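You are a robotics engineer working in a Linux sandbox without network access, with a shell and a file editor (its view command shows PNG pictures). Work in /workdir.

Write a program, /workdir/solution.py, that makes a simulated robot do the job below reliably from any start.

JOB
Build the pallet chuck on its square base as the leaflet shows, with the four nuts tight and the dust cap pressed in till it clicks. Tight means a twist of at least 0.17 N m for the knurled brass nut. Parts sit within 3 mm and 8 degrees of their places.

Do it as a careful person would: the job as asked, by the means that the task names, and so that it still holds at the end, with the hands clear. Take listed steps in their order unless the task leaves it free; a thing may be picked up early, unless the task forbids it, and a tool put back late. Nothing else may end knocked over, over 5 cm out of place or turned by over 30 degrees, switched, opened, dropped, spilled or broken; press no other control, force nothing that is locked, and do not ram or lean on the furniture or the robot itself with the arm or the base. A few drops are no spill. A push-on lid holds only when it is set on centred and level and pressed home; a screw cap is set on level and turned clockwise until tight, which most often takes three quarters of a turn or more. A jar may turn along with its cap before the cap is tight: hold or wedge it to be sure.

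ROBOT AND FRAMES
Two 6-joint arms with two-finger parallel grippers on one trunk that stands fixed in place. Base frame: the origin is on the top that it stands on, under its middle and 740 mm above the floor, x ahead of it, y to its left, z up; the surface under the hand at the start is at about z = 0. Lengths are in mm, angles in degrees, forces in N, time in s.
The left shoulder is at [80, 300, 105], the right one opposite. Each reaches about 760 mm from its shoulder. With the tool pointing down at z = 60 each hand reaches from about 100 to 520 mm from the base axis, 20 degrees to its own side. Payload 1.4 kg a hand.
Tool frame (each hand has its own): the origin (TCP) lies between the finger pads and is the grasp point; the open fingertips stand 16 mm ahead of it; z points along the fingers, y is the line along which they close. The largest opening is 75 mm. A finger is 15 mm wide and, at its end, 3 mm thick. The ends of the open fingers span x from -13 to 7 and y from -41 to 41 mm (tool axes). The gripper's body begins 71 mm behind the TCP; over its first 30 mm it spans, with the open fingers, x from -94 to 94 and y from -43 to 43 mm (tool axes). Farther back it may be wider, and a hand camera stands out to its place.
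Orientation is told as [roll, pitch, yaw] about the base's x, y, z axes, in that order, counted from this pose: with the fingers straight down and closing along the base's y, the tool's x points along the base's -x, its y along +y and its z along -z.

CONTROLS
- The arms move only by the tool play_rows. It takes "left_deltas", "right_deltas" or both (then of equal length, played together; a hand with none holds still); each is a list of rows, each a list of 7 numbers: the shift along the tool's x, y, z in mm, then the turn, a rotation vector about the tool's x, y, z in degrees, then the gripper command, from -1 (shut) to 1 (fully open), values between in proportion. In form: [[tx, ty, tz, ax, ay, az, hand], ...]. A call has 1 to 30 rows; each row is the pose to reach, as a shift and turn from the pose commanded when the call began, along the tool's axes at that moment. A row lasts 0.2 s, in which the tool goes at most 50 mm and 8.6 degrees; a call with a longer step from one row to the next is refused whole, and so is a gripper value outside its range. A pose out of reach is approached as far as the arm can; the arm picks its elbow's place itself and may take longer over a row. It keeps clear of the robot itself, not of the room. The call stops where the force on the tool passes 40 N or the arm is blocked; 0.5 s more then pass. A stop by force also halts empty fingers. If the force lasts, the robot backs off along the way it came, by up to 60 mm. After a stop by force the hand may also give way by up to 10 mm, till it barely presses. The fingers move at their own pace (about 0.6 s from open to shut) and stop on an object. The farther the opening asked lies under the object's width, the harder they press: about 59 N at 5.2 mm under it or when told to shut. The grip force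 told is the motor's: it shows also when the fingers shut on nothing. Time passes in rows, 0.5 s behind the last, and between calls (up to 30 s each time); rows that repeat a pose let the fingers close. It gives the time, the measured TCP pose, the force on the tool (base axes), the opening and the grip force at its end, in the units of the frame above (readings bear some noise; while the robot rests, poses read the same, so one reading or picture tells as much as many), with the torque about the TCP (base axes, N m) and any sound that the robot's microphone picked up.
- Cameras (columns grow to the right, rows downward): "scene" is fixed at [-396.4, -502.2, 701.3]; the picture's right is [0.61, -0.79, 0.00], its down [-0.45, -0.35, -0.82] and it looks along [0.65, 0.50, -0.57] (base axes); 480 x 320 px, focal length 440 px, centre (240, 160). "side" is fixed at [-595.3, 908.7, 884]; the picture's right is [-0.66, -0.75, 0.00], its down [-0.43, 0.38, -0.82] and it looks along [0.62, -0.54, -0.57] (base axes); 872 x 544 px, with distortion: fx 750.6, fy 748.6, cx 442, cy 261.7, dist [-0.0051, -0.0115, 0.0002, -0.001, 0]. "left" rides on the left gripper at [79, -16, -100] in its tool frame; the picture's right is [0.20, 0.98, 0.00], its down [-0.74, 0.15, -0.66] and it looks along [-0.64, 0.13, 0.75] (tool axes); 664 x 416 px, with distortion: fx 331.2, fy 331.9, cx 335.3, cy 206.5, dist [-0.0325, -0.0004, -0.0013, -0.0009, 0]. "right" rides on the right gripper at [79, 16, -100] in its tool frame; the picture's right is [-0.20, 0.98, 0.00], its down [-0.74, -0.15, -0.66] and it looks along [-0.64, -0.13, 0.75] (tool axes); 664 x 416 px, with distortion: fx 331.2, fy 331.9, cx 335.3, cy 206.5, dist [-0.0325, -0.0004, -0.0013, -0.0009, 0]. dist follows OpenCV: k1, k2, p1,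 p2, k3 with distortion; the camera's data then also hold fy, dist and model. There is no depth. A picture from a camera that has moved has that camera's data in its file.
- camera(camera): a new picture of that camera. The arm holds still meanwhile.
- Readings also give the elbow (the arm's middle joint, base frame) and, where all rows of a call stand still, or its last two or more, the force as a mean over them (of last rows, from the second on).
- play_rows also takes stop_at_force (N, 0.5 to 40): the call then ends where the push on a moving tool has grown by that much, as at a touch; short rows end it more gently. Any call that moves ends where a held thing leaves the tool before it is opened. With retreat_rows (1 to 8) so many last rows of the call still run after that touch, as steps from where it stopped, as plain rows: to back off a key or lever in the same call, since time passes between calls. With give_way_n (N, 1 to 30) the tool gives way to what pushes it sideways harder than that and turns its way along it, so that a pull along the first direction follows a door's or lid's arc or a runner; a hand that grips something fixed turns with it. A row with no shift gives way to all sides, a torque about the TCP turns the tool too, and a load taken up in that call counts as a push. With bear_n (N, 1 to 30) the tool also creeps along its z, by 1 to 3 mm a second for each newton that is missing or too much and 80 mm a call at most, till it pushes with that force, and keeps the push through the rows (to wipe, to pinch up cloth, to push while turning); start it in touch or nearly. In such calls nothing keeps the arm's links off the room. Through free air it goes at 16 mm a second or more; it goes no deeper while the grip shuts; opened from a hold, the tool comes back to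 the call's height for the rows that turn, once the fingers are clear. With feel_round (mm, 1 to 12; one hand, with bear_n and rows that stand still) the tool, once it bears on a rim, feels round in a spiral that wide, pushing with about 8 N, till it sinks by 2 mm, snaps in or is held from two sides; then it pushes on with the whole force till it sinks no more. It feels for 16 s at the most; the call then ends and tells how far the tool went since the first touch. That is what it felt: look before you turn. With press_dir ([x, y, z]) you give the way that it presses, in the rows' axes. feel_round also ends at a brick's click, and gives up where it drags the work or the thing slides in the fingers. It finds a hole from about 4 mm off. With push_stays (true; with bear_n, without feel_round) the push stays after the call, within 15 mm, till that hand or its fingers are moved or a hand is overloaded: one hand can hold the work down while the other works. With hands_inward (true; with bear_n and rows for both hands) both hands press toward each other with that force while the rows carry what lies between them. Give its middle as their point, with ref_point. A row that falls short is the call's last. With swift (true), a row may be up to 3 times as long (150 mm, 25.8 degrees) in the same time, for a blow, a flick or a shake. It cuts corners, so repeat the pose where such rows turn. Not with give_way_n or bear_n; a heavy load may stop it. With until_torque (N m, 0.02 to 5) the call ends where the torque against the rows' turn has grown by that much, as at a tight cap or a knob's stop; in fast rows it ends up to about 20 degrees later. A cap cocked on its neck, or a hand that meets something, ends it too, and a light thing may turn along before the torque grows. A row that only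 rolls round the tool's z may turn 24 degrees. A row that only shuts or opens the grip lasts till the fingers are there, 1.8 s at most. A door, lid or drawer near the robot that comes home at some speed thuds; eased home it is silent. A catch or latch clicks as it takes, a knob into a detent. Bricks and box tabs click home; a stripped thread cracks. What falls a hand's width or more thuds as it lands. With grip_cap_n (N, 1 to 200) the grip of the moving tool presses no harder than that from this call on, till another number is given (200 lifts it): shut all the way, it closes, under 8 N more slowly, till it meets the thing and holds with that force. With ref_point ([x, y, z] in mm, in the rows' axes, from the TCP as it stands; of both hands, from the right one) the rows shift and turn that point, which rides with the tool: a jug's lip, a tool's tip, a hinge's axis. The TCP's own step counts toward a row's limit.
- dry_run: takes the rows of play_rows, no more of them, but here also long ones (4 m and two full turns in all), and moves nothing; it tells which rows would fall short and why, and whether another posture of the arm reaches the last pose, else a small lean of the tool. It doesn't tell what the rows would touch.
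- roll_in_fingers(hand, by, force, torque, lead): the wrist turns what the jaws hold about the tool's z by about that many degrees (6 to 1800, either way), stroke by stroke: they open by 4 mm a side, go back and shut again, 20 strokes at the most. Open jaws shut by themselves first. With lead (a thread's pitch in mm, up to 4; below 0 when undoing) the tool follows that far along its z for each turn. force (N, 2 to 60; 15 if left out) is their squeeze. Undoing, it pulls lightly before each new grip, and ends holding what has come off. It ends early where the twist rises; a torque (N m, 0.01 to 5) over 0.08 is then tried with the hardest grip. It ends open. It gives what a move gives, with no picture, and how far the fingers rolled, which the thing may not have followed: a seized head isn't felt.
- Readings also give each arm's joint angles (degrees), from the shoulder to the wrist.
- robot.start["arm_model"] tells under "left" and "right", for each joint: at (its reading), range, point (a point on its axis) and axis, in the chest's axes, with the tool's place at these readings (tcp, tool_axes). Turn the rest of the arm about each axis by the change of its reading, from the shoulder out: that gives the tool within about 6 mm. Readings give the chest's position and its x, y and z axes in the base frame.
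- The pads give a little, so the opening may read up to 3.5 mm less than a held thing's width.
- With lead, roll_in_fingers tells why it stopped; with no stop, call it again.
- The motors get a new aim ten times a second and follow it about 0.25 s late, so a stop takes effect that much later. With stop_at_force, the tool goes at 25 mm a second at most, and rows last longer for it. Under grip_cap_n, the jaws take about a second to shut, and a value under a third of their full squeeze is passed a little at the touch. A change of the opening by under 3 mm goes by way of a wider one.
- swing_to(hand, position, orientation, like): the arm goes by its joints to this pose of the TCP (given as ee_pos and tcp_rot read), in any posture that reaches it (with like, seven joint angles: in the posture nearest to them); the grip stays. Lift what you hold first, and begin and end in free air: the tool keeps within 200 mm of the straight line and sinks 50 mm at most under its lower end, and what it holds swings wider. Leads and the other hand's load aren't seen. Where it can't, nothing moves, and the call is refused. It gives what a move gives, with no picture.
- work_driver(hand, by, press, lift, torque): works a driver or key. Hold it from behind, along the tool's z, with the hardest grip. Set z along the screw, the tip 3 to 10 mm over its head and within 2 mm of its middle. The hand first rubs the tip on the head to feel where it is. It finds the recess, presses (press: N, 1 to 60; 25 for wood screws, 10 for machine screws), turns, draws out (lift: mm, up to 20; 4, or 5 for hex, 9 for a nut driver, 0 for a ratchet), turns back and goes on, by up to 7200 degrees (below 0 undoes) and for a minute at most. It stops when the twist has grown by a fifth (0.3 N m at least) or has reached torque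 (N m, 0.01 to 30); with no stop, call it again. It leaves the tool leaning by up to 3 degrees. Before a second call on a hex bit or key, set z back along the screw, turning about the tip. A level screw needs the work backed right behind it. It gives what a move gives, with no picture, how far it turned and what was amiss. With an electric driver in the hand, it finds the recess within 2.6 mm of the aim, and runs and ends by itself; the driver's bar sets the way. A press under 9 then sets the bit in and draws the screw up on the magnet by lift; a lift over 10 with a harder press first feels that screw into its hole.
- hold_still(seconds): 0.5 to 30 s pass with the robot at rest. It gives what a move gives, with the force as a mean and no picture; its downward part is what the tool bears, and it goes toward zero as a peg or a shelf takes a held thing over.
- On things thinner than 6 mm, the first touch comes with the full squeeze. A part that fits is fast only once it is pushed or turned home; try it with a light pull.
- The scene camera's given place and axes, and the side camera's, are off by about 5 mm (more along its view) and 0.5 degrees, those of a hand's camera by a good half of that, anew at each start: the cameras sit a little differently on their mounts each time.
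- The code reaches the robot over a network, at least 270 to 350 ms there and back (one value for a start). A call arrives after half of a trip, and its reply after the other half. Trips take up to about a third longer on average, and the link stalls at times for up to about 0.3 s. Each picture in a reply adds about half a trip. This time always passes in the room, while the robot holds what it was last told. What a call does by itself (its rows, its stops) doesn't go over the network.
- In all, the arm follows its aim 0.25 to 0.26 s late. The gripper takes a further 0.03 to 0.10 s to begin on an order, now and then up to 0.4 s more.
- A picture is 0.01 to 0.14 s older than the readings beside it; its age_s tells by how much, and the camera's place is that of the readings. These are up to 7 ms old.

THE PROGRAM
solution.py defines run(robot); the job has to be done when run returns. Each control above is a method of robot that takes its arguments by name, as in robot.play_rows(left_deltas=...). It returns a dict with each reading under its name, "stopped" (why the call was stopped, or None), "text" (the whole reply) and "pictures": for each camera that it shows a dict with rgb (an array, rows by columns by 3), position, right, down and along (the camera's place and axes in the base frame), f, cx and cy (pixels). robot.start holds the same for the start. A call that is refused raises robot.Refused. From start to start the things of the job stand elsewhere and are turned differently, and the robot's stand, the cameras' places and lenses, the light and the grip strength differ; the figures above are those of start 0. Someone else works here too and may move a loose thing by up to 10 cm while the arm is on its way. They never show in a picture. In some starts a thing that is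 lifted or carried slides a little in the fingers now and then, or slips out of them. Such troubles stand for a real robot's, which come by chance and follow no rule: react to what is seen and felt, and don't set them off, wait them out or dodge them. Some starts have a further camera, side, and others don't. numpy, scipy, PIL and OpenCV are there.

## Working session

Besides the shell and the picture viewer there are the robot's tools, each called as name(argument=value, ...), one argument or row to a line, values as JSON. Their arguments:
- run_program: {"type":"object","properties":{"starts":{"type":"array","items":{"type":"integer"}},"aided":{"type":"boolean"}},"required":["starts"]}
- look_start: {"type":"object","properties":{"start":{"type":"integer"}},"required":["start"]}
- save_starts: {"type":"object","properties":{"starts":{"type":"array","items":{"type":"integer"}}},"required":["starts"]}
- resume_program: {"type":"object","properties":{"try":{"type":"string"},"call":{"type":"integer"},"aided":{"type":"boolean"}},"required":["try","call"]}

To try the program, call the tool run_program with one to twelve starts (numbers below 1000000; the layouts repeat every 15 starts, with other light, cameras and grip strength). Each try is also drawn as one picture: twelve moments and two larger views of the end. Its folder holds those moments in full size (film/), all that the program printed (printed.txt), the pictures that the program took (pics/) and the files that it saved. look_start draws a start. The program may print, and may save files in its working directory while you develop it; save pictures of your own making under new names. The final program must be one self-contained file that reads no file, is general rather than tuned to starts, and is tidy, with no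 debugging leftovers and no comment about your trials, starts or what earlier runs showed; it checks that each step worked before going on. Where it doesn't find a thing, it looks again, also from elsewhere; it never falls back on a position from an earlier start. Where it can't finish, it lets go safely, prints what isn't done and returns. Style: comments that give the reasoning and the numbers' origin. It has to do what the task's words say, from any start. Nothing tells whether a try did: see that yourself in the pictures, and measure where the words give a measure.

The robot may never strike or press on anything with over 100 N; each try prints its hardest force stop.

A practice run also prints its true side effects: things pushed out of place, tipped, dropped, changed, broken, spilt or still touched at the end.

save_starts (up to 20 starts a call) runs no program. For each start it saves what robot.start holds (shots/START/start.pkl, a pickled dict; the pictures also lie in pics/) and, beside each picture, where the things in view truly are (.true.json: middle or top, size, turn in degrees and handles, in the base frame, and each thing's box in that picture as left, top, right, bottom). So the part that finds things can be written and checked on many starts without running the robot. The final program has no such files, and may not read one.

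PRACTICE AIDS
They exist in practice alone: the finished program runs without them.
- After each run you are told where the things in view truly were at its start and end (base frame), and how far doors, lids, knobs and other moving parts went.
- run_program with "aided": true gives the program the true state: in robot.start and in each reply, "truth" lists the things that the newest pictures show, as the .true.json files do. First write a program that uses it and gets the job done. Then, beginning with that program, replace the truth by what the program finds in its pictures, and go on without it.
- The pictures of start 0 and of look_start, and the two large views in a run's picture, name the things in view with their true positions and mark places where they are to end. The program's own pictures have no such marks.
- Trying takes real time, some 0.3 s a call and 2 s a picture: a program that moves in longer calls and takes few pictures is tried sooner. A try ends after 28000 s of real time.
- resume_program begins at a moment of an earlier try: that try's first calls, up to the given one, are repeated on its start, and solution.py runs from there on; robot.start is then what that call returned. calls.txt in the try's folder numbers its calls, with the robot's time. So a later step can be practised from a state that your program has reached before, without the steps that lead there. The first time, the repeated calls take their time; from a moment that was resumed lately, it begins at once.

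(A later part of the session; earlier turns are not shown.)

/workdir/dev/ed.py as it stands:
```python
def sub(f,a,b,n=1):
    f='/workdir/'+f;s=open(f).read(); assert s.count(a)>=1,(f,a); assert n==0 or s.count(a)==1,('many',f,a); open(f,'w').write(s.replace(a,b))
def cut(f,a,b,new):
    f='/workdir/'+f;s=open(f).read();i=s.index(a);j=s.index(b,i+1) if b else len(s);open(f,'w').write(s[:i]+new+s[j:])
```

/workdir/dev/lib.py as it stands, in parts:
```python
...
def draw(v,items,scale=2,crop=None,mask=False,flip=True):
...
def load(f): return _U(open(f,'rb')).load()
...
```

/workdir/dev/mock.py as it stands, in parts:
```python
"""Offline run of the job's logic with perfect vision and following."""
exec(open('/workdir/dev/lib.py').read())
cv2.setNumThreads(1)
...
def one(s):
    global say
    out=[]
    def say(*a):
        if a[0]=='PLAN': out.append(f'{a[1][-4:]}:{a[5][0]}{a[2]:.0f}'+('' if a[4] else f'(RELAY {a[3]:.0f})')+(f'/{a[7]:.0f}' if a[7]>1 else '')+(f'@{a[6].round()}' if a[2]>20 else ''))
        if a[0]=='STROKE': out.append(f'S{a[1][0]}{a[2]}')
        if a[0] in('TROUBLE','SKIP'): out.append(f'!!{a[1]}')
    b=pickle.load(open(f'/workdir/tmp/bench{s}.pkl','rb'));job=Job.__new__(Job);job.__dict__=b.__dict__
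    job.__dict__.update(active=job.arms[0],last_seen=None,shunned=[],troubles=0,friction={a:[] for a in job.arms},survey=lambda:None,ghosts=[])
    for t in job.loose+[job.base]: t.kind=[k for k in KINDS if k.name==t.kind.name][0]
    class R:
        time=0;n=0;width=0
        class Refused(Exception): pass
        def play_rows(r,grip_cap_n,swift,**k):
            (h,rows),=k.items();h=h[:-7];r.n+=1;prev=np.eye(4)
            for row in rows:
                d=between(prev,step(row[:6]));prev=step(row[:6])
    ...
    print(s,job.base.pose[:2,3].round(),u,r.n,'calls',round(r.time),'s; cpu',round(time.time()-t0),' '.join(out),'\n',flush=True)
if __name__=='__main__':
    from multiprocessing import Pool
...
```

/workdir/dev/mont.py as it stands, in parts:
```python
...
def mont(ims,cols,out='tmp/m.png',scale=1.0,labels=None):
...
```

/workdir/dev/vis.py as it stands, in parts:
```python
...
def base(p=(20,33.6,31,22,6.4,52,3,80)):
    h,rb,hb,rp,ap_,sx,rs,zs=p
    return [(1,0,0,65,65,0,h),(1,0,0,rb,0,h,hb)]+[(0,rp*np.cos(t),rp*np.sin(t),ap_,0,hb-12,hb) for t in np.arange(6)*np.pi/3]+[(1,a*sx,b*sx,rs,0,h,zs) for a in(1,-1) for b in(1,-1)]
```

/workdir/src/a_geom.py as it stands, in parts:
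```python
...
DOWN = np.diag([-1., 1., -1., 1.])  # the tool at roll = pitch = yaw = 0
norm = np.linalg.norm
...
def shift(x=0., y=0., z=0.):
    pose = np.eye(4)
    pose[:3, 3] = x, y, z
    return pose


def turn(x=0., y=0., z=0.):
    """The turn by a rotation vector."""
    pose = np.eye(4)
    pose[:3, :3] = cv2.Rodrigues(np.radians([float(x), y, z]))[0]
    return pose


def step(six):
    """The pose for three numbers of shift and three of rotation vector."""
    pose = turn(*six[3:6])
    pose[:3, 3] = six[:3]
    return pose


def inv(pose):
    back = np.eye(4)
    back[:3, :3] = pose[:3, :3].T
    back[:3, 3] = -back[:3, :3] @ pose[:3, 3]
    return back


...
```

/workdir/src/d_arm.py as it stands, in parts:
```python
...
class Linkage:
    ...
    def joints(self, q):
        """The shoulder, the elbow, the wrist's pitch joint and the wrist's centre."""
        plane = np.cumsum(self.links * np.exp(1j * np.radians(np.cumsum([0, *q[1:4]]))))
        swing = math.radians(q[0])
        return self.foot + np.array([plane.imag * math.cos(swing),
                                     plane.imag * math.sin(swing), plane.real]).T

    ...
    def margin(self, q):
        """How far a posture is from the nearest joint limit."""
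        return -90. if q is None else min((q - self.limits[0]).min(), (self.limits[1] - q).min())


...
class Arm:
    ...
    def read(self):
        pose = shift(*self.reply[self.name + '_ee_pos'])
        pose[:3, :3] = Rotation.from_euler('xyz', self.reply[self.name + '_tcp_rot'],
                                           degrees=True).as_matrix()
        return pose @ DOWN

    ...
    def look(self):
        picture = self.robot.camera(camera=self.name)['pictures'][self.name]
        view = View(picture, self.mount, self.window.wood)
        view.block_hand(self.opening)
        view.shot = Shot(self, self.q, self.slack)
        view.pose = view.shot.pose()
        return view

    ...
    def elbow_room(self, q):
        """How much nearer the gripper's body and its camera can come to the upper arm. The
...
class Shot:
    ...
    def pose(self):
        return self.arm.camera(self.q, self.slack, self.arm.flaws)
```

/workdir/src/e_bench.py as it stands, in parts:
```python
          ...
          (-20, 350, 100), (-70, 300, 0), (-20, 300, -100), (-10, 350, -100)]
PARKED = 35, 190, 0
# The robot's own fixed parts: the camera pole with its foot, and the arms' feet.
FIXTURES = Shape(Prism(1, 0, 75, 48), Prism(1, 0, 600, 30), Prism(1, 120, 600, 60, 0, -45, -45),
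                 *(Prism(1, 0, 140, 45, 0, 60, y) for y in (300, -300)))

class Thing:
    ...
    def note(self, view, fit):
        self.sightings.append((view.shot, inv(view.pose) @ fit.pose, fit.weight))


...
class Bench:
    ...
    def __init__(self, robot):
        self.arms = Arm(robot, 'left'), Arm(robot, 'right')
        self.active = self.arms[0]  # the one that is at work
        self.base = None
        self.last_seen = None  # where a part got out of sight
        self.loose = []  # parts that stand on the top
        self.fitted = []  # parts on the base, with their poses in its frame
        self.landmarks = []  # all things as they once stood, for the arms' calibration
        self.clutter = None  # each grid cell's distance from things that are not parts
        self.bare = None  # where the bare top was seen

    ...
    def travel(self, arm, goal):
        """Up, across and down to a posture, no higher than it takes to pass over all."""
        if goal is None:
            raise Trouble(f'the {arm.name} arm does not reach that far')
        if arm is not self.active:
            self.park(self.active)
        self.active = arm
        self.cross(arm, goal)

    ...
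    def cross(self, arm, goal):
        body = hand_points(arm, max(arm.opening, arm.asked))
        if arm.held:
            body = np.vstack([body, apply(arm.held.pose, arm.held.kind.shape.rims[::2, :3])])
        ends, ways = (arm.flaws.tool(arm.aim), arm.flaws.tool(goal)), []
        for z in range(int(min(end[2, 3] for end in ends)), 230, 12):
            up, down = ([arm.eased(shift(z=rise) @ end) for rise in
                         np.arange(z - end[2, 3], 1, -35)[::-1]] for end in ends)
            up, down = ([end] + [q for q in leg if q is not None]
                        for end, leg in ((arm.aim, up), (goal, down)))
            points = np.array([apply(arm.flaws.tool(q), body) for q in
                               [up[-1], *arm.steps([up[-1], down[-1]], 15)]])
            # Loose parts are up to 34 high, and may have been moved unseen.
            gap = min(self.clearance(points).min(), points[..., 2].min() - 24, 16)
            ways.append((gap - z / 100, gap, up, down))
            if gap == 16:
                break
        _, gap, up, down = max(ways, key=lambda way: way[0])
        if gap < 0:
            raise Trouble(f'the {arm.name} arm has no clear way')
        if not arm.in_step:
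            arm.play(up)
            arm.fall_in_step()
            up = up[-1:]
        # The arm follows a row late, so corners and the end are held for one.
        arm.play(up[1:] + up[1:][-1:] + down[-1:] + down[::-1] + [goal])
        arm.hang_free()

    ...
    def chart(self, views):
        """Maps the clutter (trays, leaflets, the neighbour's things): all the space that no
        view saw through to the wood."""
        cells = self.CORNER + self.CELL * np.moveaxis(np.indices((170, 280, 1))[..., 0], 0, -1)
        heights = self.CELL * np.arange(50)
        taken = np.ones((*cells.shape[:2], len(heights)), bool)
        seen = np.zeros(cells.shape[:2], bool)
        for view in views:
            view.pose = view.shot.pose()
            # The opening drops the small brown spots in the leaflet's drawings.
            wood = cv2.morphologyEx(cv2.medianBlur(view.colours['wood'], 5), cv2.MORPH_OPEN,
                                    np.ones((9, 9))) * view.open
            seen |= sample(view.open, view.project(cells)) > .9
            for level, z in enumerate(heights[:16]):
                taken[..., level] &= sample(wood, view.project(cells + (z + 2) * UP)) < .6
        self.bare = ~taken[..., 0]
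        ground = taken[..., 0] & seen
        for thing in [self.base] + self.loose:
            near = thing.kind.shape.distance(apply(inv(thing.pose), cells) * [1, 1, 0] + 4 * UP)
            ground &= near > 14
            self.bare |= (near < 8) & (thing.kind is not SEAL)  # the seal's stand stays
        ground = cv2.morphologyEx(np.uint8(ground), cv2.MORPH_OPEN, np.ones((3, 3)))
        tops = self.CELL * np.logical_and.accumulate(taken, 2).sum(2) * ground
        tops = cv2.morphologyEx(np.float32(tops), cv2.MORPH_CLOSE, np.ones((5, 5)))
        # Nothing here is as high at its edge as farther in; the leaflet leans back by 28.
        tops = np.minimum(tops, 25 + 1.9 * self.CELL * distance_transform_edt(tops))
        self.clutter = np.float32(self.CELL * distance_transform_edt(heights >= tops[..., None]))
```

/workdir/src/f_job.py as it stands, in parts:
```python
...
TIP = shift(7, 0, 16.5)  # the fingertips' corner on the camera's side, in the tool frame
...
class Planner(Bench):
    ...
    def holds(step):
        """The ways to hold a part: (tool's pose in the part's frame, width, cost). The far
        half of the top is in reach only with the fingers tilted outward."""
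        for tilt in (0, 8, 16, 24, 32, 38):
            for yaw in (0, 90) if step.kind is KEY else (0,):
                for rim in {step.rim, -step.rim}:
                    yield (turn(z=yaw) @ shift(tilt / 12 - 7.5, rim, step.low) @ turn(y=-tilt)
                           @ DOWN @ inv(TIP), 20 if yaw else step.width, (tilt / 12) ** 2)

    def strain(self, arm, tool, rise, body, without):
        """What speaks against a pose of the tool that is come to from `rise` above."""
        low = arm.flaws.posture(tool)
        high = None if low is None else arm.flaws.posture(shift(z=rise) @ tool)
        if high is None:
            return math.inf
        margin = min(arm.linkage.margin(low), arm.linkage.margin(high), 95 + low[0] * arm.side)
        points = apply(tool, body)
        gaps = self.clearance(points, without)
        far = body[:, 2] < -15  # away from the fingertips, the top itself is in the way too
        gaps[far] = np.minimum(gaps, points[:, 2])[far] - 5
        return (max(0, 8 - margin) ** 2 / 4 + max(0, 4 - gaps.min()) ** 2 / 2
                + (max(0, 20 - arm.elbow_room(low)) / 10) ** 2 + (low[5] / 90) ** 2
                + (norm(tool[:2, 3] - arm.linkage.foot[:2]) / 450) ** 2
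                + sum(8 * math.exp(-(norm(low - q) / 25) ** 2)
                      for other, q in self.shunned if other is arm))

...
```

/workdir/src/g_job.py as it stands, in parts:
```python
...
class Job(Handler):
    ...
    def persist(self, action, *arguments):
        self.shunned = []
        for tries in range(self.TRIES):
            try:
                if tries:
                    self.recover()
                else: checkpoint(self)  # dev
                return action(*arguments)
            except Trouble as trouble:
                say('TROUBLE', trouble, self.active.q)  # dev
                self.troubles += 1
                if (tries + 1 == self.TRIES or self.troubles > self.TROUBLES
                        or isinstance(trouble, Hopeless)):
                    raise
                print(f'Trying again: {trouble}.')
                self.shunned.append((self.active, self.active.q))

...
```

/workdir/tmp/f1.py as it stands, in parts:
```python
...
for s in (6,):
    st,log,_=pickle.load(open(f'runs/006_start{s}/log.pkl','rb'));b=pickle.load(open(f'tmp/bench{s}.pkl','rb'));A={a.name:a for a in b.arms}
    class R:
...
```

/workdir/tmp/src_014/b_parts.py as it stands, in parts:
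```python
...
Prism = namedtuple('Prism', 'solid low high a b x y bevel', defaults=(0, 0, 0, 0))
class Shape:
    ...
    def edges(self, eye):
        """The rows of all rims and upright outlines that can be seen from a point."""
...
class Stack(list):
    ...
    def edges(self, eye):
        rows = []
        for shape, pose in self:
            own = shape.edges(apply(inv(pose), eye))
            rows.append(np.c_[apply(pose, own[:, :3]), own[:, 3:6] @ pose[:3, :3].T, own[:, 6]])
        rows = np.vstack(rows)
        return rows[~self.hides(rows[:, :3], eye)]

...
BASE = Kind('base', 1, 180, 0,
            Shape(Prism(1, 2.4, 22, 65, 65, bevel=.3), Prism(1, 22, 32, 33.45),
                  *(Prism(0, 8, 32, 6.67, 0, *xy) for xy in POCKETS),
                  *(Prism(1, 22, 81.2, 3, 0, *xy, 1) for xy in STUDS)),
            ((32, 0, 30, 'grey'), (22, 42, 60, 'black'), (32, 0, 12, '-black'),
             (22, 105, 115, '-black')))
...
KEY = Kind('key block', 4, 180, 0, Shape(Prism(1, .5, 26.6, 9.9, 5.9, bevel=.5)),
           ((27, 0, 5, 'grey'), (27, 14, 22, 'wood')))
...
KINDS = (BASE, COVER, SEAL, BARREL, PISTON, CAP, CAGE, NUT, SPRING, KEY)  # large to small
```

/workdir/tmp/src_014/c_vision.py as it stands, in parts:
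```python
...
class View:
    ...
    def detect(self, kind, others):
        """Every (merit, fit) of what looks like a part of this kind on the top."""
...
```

```bash
cd /workdir; python - <<'E'
exec(open('dev/ed.py').read())
f='src/f_job.py'
cut(f,"        \"\"\"The ways to hold a part","    def strain",'''        """The ways to hold a part: (tool's pose in the part's frame, width, cost). Far
        places take fingers that are tilted outward, and those at an arm's foot inward."""
        for tilt in (0, 8, 16, 24, 32, 38, -12, -24, -33):
            low = step.low + 12.4 * math.sin(math.radians(max(0, -tilt)))  # the tip's width
            for yaw, rim in product((0, 90) if step.kind is KEY else [0], {step.rim, -step.rim}):
                yield (turn(z=yaw) @ shift(tilt / 12 - 7.5, rim, low) @ turn(y=-tilt) @ DOWN
                       @ inv(TIP), 20 if yaw else step.width, (tilt / 12) ** 2 + 2 * (tilt < 0))

''')
sub(f,"""        margin = min(arm.linkage.margin(low), arm.linkage.margin(high), 95 + low[0] * arm.side)
""","""        margin = min(arm.linkage.margin(low), arm.linkage.margin(high))
        links = np.linspace(*arm.linkage.joints(low)[[0, 3], :2], 20)  # as seen from above
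""")
sub(f,"""                + (max(0, 20 - arm.elbow_room(low)) / 10) ** 2 + (low[5] / 90) ** 2
""","""                + (max(0, 20 - min(arm.elbow_room(low), arm.elbow_room(high))) / 8) ** 2
                + (max(0, 105 - norm(links, axis=1).min()) / 8) ** 2  # the camera pole
                + (low[5] / 90) ** 2
""")
f='src/e_bench.py'
sub(f,"PARKED = 35, 190, 0","PARKED = 55, 210, 0")
sub(f,"Prism(1, 0, 140, 45, 0, 60, y)","Prism(1, 0, 140, 42, 0, 60, y)")
sub(f,"""        ground = taken[..., 0] & seen
""","""        ground = taken[..., 0] & seen
        for arm in self.arms:  # their feet stand on plates as thin as card
            ground &= (abs(cells - arm.linkage.foot)[..., :2] > [48, 112]).any(2)
""")
sub(f,"""            up, down = ([end] + [q for q in leg if q is not None]
""","""            up, down = ([end] + [q for q in leg if q is not None
                                 and arm.elbow_room(q) > min(15, arm.elbow_room(end) - 2)]
""")
sub(f,"""        self.active = arm
        self.cross""","""        self.active, self.goal = arm, goal
        self.cross""")
sub(f,"""        self.active = self.arms[0]  # the one that is at work
""","""        self.active, self.goal = self.arms[0], self.arms[0].q  # the arm at work, and where
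""")
sub('src/g_job.py',"self.shunned.append((self.active, self.active.q))","self.shunned.append((self.active, self.goal))")
sub('dev/mock.py',"ghosts=[])","ghosts=[],goal=None)\n    h=(job.clutter==0).sum(2);cells=job.CORNER+6*np.moveaxis(np.indices((170,280,1))[...,0],0,-1)\n    for a in job.arms: h*=(abs(cells-a.linkage.foot)[...,:2]>[48,112]).any(2)\n    job.clutter=np.float32(6*distance_transform_edt(np.arange(50)>=h[...,None]))")
E
cat > tmp/f3.py <<'E'
exec(open('dev/lib.py').read())
def views(s):
    st,log,_=pickle.load(open(f'runs/006_start{s}/log.pkl','rb'));b=pickle.load(open(f'tmp/bench{s}.pkl','rb'));A={a.name:a for a in b.arms}
    for t in b.loose+[b.base]: t.kind=[k for k in KINDS if k.name==t.kind.name][0]
    class R:
        def camera(r,camera): return r.c
    r=R();V=[]
    for l in [l for l in log if l['tag']=='survey']+[[l for l in log if l['tag']=='base' and l['h']==h][i] for h in A for i in(0,1,4,5)]:
        a=A[l['h']];a.robot=r;r.c=l['c'];a.note(l['r']);V.append(a.look())
    return b,V
if __name__=='__main__':
  b,V=views(10);ims=[];L=[]
  for i,v in enumerate(V):
    for m,f in v.detect(KEY,()):
        if m>.4: print(i,f.pose[:2,3].round(),round(m,2),round(f.score,2),end=' | ')
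  for xy in ((215,-107),[t for t in b.loose if t.kind is KEY and t.pose[1,3]>200][0].pose[:2,3]):
    T=shift(*xy);vs=sorted([v for v in V if v.edges(KEY.shape,T)[1]>.8],key=lambda v:norm(v.pose[:3,3]-T[:3,3]))[:4]
    ims+=[draw(v,[(KEY.shape,T)],2,crop=300) for v in vs]
  b,V=views(7)
  ims+=[draw(v,[(BASE.shape,b.base.pose)],1,crop=300) for v in V[18:22]]
  mont(ims,4)
E
export OMP_NUM_THREADS=1 OPENBLAS_NUM_THREADS=1; python tmp/f3.py;  python dev/mock.py 6 11 12 14 2>&1 | cut -c1-700 | tail -20
```

```text
0 [557. 291.] 0.84 0.84 | 2 [297. 374.] 0.43 0.43 | 2 [241. 369.] 0.47 0.47 | 6 [ 196. -256.] 0.68 0.68 | 7 [ 478. -184.] 0.6 0.6 | 7 [240. 271.] 0.7 0.7 | 8 [430.  93.] 0.46 0.46 | 13 [ 194. -255.] 0.54 0.54 | 13 [ 194. -255.] 0.54 0.54 | 13 [ 241. -198.] 0.67 0.67 | 14 [ 195. -255.] 0.7 0.7 | 14 [ 239. -200.] 0.64 0.64 | 14 [ 239. -199.] 0.64 0.64 | 14 [ 239. -200.] 0.63 0.63 | 14 [ 239. -200.] 0.64 0.64 | 14 [ 477. -184.] 0.47 0.47 | 14 [ 477. -184.] 0.47 0.47 | 16 [ 194. -255.] 0.68 0.68 | 16 [ 194. -255.] 0.68 0.68 | 16 [ 241. -199.] 0.57 0.57 | 16 [ 194. -255.] 0.68 0.68 | 16 [ 241. -199.] 0.57 0.57 | 16 [ 479. -183.] 0.62 0.62 | 16 [ 479. -183.] 0.62 0.62 | 17 [ 195. -255.] 0.5 0.5 | 17 [ 240. -198.] 0.49 0.49 | 17 [ 195. -255.] 0.5 0.5 | 17 [ 240. -198.] 0.49 0.49 | 17 [ 478. -183.] 0.56 0.56 | 17 [ 215. -107.] 0.55 0.55 | 18 [246. 266.] 0.47 0.49 | 19 [ 217. -100.] 0.52 0.52 | 19 [ 368. -161.] 0.56 0.61 | 20 [236. 356.] 0.44 0.47 | 21 [447. 239.] 0.53 0.54 | 22 [460. 142.] 0.55 0.55 | 25 [ 478. -184.] 0.51 0.51 | 11 [ 373. -174.] [] 481 calls 911 s; cpu 21 seal:r12/12 ring:r1 ring:r1 ring:r2 ring:r3 ring:r6/12 ring:r6/16 rrel:r1 ston:r16 cage:l15/32 over:r1 nut:r1 nut:r1 nut:r4/12 nut:r7/24 Sr20 Sr21 Sr20 Sr20 Sr20 Sr21 Sr20 Sr20 lock:r3 lock:r4/16 lock:r10/12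 lock:r42(RELAY 63)/24@[ 146. -275.] lock:r2  cap:r2 

6 [261.  97.] [] 469 calls 893 s; cpu 31 seal:l7 ring:l1 ring:l1 ring:l1 ring:l2/8 ring:l3/8 ring:l4/16 rrel:l1 ston:l18/16 cage:l4 over:l2/8 nut:l1 nut:r1 nut:r3/16 nut:r21/33@[ 136. -308.] Sl21 Sl20 Sl20 Sl21 Sl21 Sl20 Sl20 Sl21 lock:r2/8 lock:r3/8 lock:l5/16 lock:l10/24  cap:r4/16 

12 [211. 113.] [] 468 calls 888 s; cpu 25 seal:l7 ring:l1 ring:l1 ring:l1 ring:l1 ring:r4 ring:l12/24 rrel:l1 ston:l14 cage:l4 over:l2/8 nut:l1 nut:l1 nut:r1 nut:r2/8 Sl21 Sl21 Sl21 Sl21 Sl21 Sl21 Sl21 Sl21 lock:l1 lock:r2/8 lock:r4/16 lock:r9  cap:l2/8 

14 [347. -57.] [] 532 calls 1015 s; cpu 27 seal:l10/16 ring:r1 ring:r1 ring:r2 ring:l2/8 ring:r2/8 ring:r4/16 rrel:l4/16 ston:l18/16 cage:l7/16 over:r2/8 nut:r1 nut:r1/8 nut:r2/8 nut:r3/16 Sl15 Sr13 Sl11 Sr20 Sl15 Sr13 Sl11 Sr20 lock:r1/8 lock:r3/8 lock:r9/24 lock:r45(RELAY 52)/33@[ 133. -347.] lock:r4/16  cap:r3/8 
```

View /workdir/tmp/m.png

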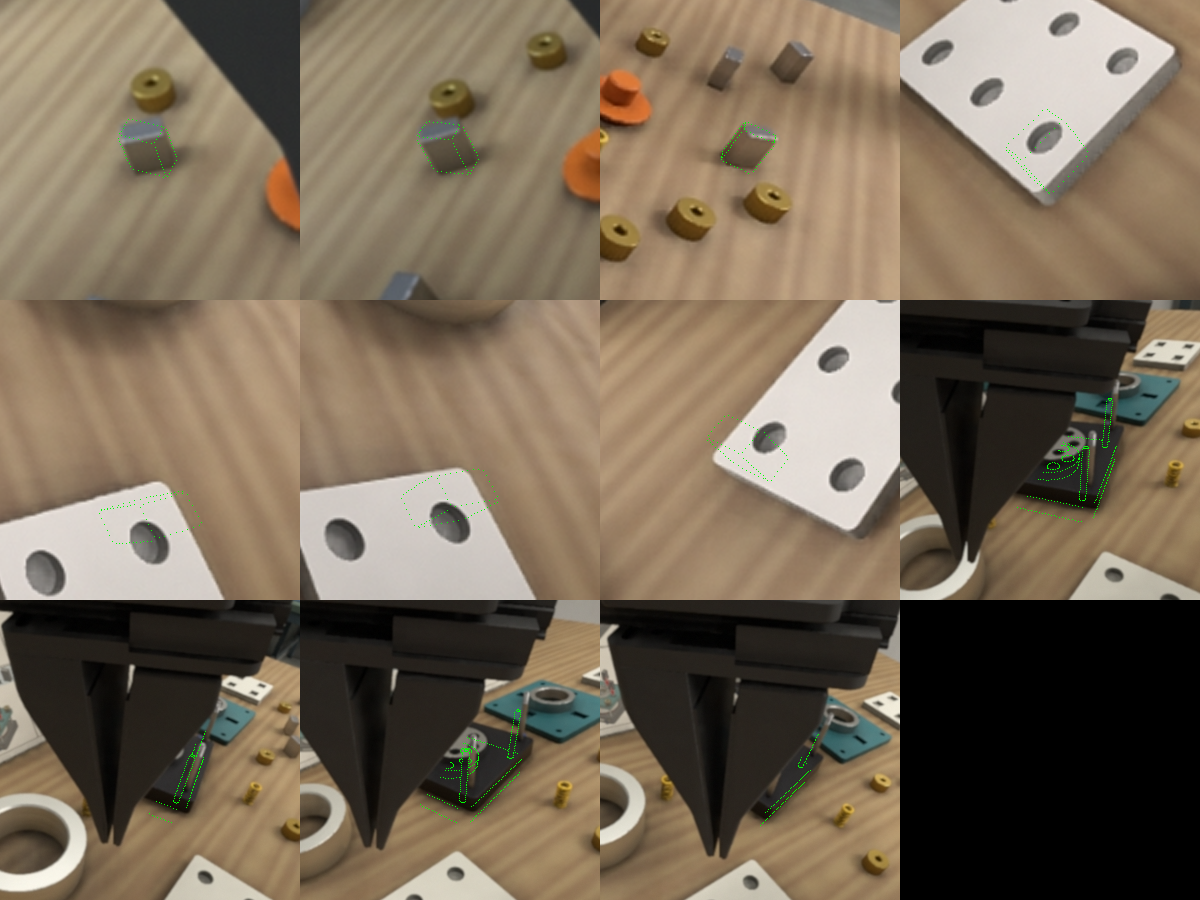

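```bash
cd /workdir && wc -l src/*.py dev/*.py
```

```text
   104 src/a_geom.py
   135 src/b_parts.py
   260 src/c_vision.py
   321 src/d_arm.py
   320 src/e_bench.py
   134 src/f_job.py
   393 src/g_job.py
    11 dev/build.py
    51 dev/e1.py
    73 dev/e2.py
     4 dev/ed.py
    19 dev/ex.py
    33 dev/kin.py
    43 dev/lib.py
    49 dev/mock.py
    10 dev/mont.py
    29 dev/replay.py
    21 dev/show.py
    70 dev/tail.py
   129 dev/vis.py
  2209 total
```

```bash
cd /workdir && cat src/a_geom.py src/b_parts.py
```

```text
"""Builds the pallet chuck on its base in the leaflet's order: seal, six springs, barrel,
piston, ball cage, cover, four nuts, four key blocks, dust cap.

The arms' readings are off by centimetres and degrees, while the fits have under a
millimetre of play. So everything rests on the hand cameras: the edges of a solid model of
each part are fitted to the pictures. Those fits calibrate the arms, find the parts, tell
how a part lies in the fingers, steer it to its seat and check that it got there.

Lengths are in mm, angles in degrees, forces in N. A pose is a 4 x 4 matrix.
"""
import cmath
import copy
import math
from collections import namedtuple
from itertools import product
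from operator import itemgetter

import cv2
import numpy as np
from scipy.ndimage import distance_transform_edt, map_coordinates
from scipy.spatial import ConvexHull
from scipy.spatial.transform import Rotation

# ------------------------------------------------------------------------------ geometry

UP = np.array([0., 0., 1.])
DOWN = np.diag([-1., 1., -1., 1.])  # the tool at roll = pitch = yaw = 0
norm = np.linalg.norm
first = itemgetter(0)


def shift(x=0., y=0., z=0.):
    pose = np.eye(4)
    pose[:3, 3] = x, y, z
    return pose


def turn(x=0., y=0., z=0.):
    """The turn by a rotation vector."""
    pose = np.eye(4)
    pose[:3, :3] = cv2.Rodrigues(np.radians([float(x), y, z]))[0]
    return pose


def step(six):
    """The pose for three numbers of shift and three of rotation vector."""
    pose = turn(*six[3:6])
    pose[:3, 3] = six[:3]
    return pose


def inv(pose):
    back = np.eye(4)
    back[:3, :3] = pose[:3, :3].T
    back[:3, 3] = -back[:3, :3] @ pose[:3, 3]
    return back


def between(start, end):
    """The six numbers for which start @ step(six) is end."""
    pose = inv(start) @ end
    return np.r_[pose[:3, 3], Rotation.from_matrix(pose[:3, :3]).as_rotvec(degrees=True)]


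def apply(pose, points):
    return np.asarray(points, float) @ pose[:3, :3].T + pose[:3, 3]


def about(point, rotation):
    """A rotation in the base's axes, made about a point."""
    return shift(*point) @ rotation @ shift(*-np.asarray(point))


def unit(vectors):
    return vectors / np.maximum(norm(vectors, axis=-1, keepdims=True), 1e-9)


def wrap(angle, period=360.):
    return (angle + period / 2) % period - period / 2


def bearing(vector):
    return math.degrees(math.atan2(vector[1], vector[0]))


def yaw_of(pose):
    return bearing(pose[:, 0])


def tilt_of(pose):
    return math.degrees(math.acos(np.clip(pose[2, 2], -1, 1)))


def upright(pose, z):
    """The same place and heading, standing level at the height z."""
    return shift(*pose[:2, 3], z) @ turn(z=yaw_of(pose))


class Trouble(Exception):
    """A step did not go as planned; whoever catches this looks again and retries."""


class Hopeless(Trouble):
    """Trouble that another try would not cure."""
# --------------------------------------------------------------------------------- parts

# An upright prism, solid or cut in from above: round with the radius a, or a box of half
# sizes a and b. A bevel sets the upper rim back into the material.
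Prism = namedtuple('Prism', 'solid low high a b x y bevel', defaults=(0, 0, 0, 0))


class Shape:
    """A solid made of prisms, with points along its edges."""
    MARCH = np.r_[np.geomspace(.6, 8, 8), np.arange(10, 120, 3)]  # steps along a sight line

    def __init__(self, *prisms):
        self.prisms = prisms
        self.height = max(p.high for p in prisms)
        self.radius = max(math.hypot(p.a, p.b) for p in prisms)
        # Lower rims lie in shadow, so they weigh less.
        self.rims = np.vstack([self.rim(p, p.high, -p.bevel if p.solid else p.bevel, 1)
                               + self.rim(p, p.low, 0, .3) for p in prisms])

    @staticmethod
    def rim(p, z, wider, weight):
        """Rows of point, tangent and weight round a prism."""
        a, b = p.a + wider, p.b + wider
        if p.b:
            rows = [(a * (i - j * u), b * (j + i * u), -j, i)
                    for i, j in ((1, 0), (0, 1), (-1, 0), (0, -1))
                    for u in np.linspace(-.85, .85, int(4 + (b if i else a) / 2))]
        else:
            rows = [(a * math.cos(t), a * math.sin(t), -math.sin(t), math.cos(t))
                    for t in np.linspace(0, 2 * math.pi, int(10 + 1.8 * a), endpoint=False)]
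        return [(p.x + x, p.y + y, z, u, v, 0, weight) for x, y, u, v in rows]

    def edges(self, eye):
        """The rows of all rims and upright outlines that can be seen from a point."""
        rows = []
        for p in (p for p in self.prisms if p.solid):
            if p.b:  # the big plates' corners are rounded off and give no edge
                feet = [(i * p.a, j * p.b) for i in (1, -1) for j in (1, -1) if p.a < 30]
            else:
                far, way = cmath.polar(complex(eye[0] - p.x, eye[1] - p.y))
                half = math.acos(p.a / max(far, p.a))
                feet = [(p.a * math.cos(t), p.a * math.sin(t)) for t in (way + half, way - half)]
            heights = np.linspace(p.low, p.high, int(3 + (p.high - p.low) / 2.5))[1:-1]
            rows += [(p.x + x, p.y + y, z, 0, 0, 1, 1) for x, y in feet for z in heights]
        rows = np.vstack([self.rims, *rows])
        return rows[~self.hides(rows[:, :3], eye)]

    def hides(self, points, eye):
        lines = points[:, None] + unit(eye - points)[:, None] * self.MARCH[:, None]
        x, y, z = np.ascontiguousarray(lines.transpose(2, 0, 1), np.float32)
        inside = np.zeros(x.shape, bool)
        for p in self.prisms:
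            u, v = x - p.x, y - p.y
            hit = (abs(u) < p.a) & (abs(v) < p.b) if p.b else u * u + v * v < p.a ** 2
            hit &= z > p.low
            inside = inside | hit & (z < p.high) if p.solid else inside & ~hit
        return inside.any(1)

    def distance(self, points):
        """How far points lie outside the solid prisms."""
        x, y, z = np.moveaxis(points, -1, 0)
        return np.min([np.maximum(np.maximum(abs(x - p.x) - p.a, abs(y - p.y) - p.b) if p.b
                                  else np.hypot(x - p.x, y - p.y) - p.a,
                                  np.maximum(z - p.high, p.low - z))
                       for p in self.prisms if p.solid], 0)


class Stack(list):
    """Several (shape, pose) that act as one shape."""

    def edges(self, eye):
        rows = []
        for shape, pose in self:
            own = shape.edges(apply(inv(pose), eye))
            rows.append(np.c_[apply(pose, own[:, :3]), own[:, 3:6] @ pose[:3, :3].T, own[:, 6]])
        rows = np.vstack(rows)
        return rows[~self.hides(rows[:, :3], eye)]

    def hides(self, points, eye):
        hidden = np.zeros(len(points), bool)
        for shape, pose in self:
            hidden |= shape.hides(apply(inv(pose), points), apply(inv(pose), eye))
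        return hidden

    def distance(self, points):
        return np.min([shape.distance(apply(inv(pose), points)) for shape, pose in self], 0)


def tube(height, outer, inner, bevel=0.):
    return Shape(Prism(1, 0, height, outer, bevel=bevel), Prism(0, 0, height, inner, bevel=bevel))


# All sizes were measured in close views of the parts. A part's frame is under its middle.
POCKETS = [apply(turn(z=60 * i), (22, 0, 0))[:2] for i in range(6)]
STUDS = [(52, 52), (-52, -52), (52, -52), (-52, 52)]  # crosswise, as nuts are tightened
SLOTS = [(10.4, 6.4, 45, 0), (10.4, 6.4, -45, 0), (6.4, 10.4, 0, 45), (6.4, 10.4, 0, -45)]

# period: the turn after which a part looks the same (0 if it is round). rests: the height
# at which it is laid out. bands: level rings (height, inner and outer radius) with the
# colour that shows there, or with '-' the colour that does not.
Kind = namedtuple('Kind', 'name count period rests shape bands')
BASE = Kind('base', 1, 180, 0,
            Shape(Prism(1, 2.4, 22, 65, 65, bevel=.3), Prism(1, 22, 32, 33.45),
                  *(Prism(0, 8, 32, 6.67, 0, *xy) for xy in POCKETS),
                  *(Prism(1, 22, 81.2, 3, 0, *xy, 1) for xy in STUDS)),
            ((32, 0, 30, 'grey'), (22, 42, 60, 'black'), (32, 0, 12, '-black'),
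             (22, 105, 115, '-black')))
SEAL = Kind('seal', 1, 0, 12, tube(4, 48.9, 34.6), ((4, 37, 47, 'red'), (4, 15, 27, '-red')))
SPRING = Kind('spring', 6, 0, 0, tube(25, 6, 3.9),
              ((23, 0, 5, 'yellow'), (3, 0, 5, 'yellow'), (12, 10, 18, 'wood')))
BARREL = Kind('barrel', 1, 0, 0,
              Shape(Prism(1, 1.5, 34, 49, bevel=.25), Prism(0, 1.5, 32.5, 34.45)),
              ((34, 37, 47, 'grey'), (34, 52, 60, 'wood')))
PISTON = Kind('piston', 1, 0, 0,
              Shape(Prism(1, 1, 8.7, 33.5, bevel=.6), Prism(1, 9.3, 24.7, 14, bevel=.35),
                    Prism(0, 9.3, 24.5, 9, bevel=.4)),
              ((9, 18, 31, 'grey'), (9, 38, 46, 'wood')))
CAGE = Kind('ball cage', 1, 0, 0, tube(17.8, 20, 14.8, .25),
            ((17, 15, 19, 'yellow'), (3, 15, 19, 'yellow'), (9, 26, 32, 'wood')))
COVER = Kind('cover', 1, 90, 0,
             Shape(Prism(1, 0, 10, 65, 65), Prism(1, 10, 24.8, 29, bevel=.3),
                   Prism(0, 0, 24.3, 21.2, bevel=.7),
                   *(Prism(0, 0, 10, 3.6, 0, *xy) for xy in STUDS),
                   *(Prism(0, 3, 10, *slot) for slot in SLOTS)),
             ((10, 42, 62, 'teal'), (25, 22, 28, '-teal'), (10, 80, 95, 'wood')))
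NUT = Kind('nut', 4, 0, 0, tube(14, 11, 3.5, .4),
           ((10, 4, 10, 'yellow'), (2, 4, 10, 'yellow'), (7, 17, 23, 'wood')))
KEY = Kind('key block', 4, 180, 0, Shape(Prism(1, .5, 26.6, 9.9, 5.9, bevel=.5)),
           ((27, 0, 5, 'grey'), (27, 14, 22, 'wood')))
CAP = Kind('dust cap', 1, 0, 0,
           Shape(Prism(1, 8, 9.7, 24.7), Prism(1, 9.7, 24.7, 10.9, bevel=.5)),
           ((10, 0, 22, 'orange'), (10, 30, 36, 'wood')))
KINDS = (BASE, COVER, SEAL, BARREL, PISTON, CAP, CAGE, NUT, SPRING, KEY)  # large to small
```

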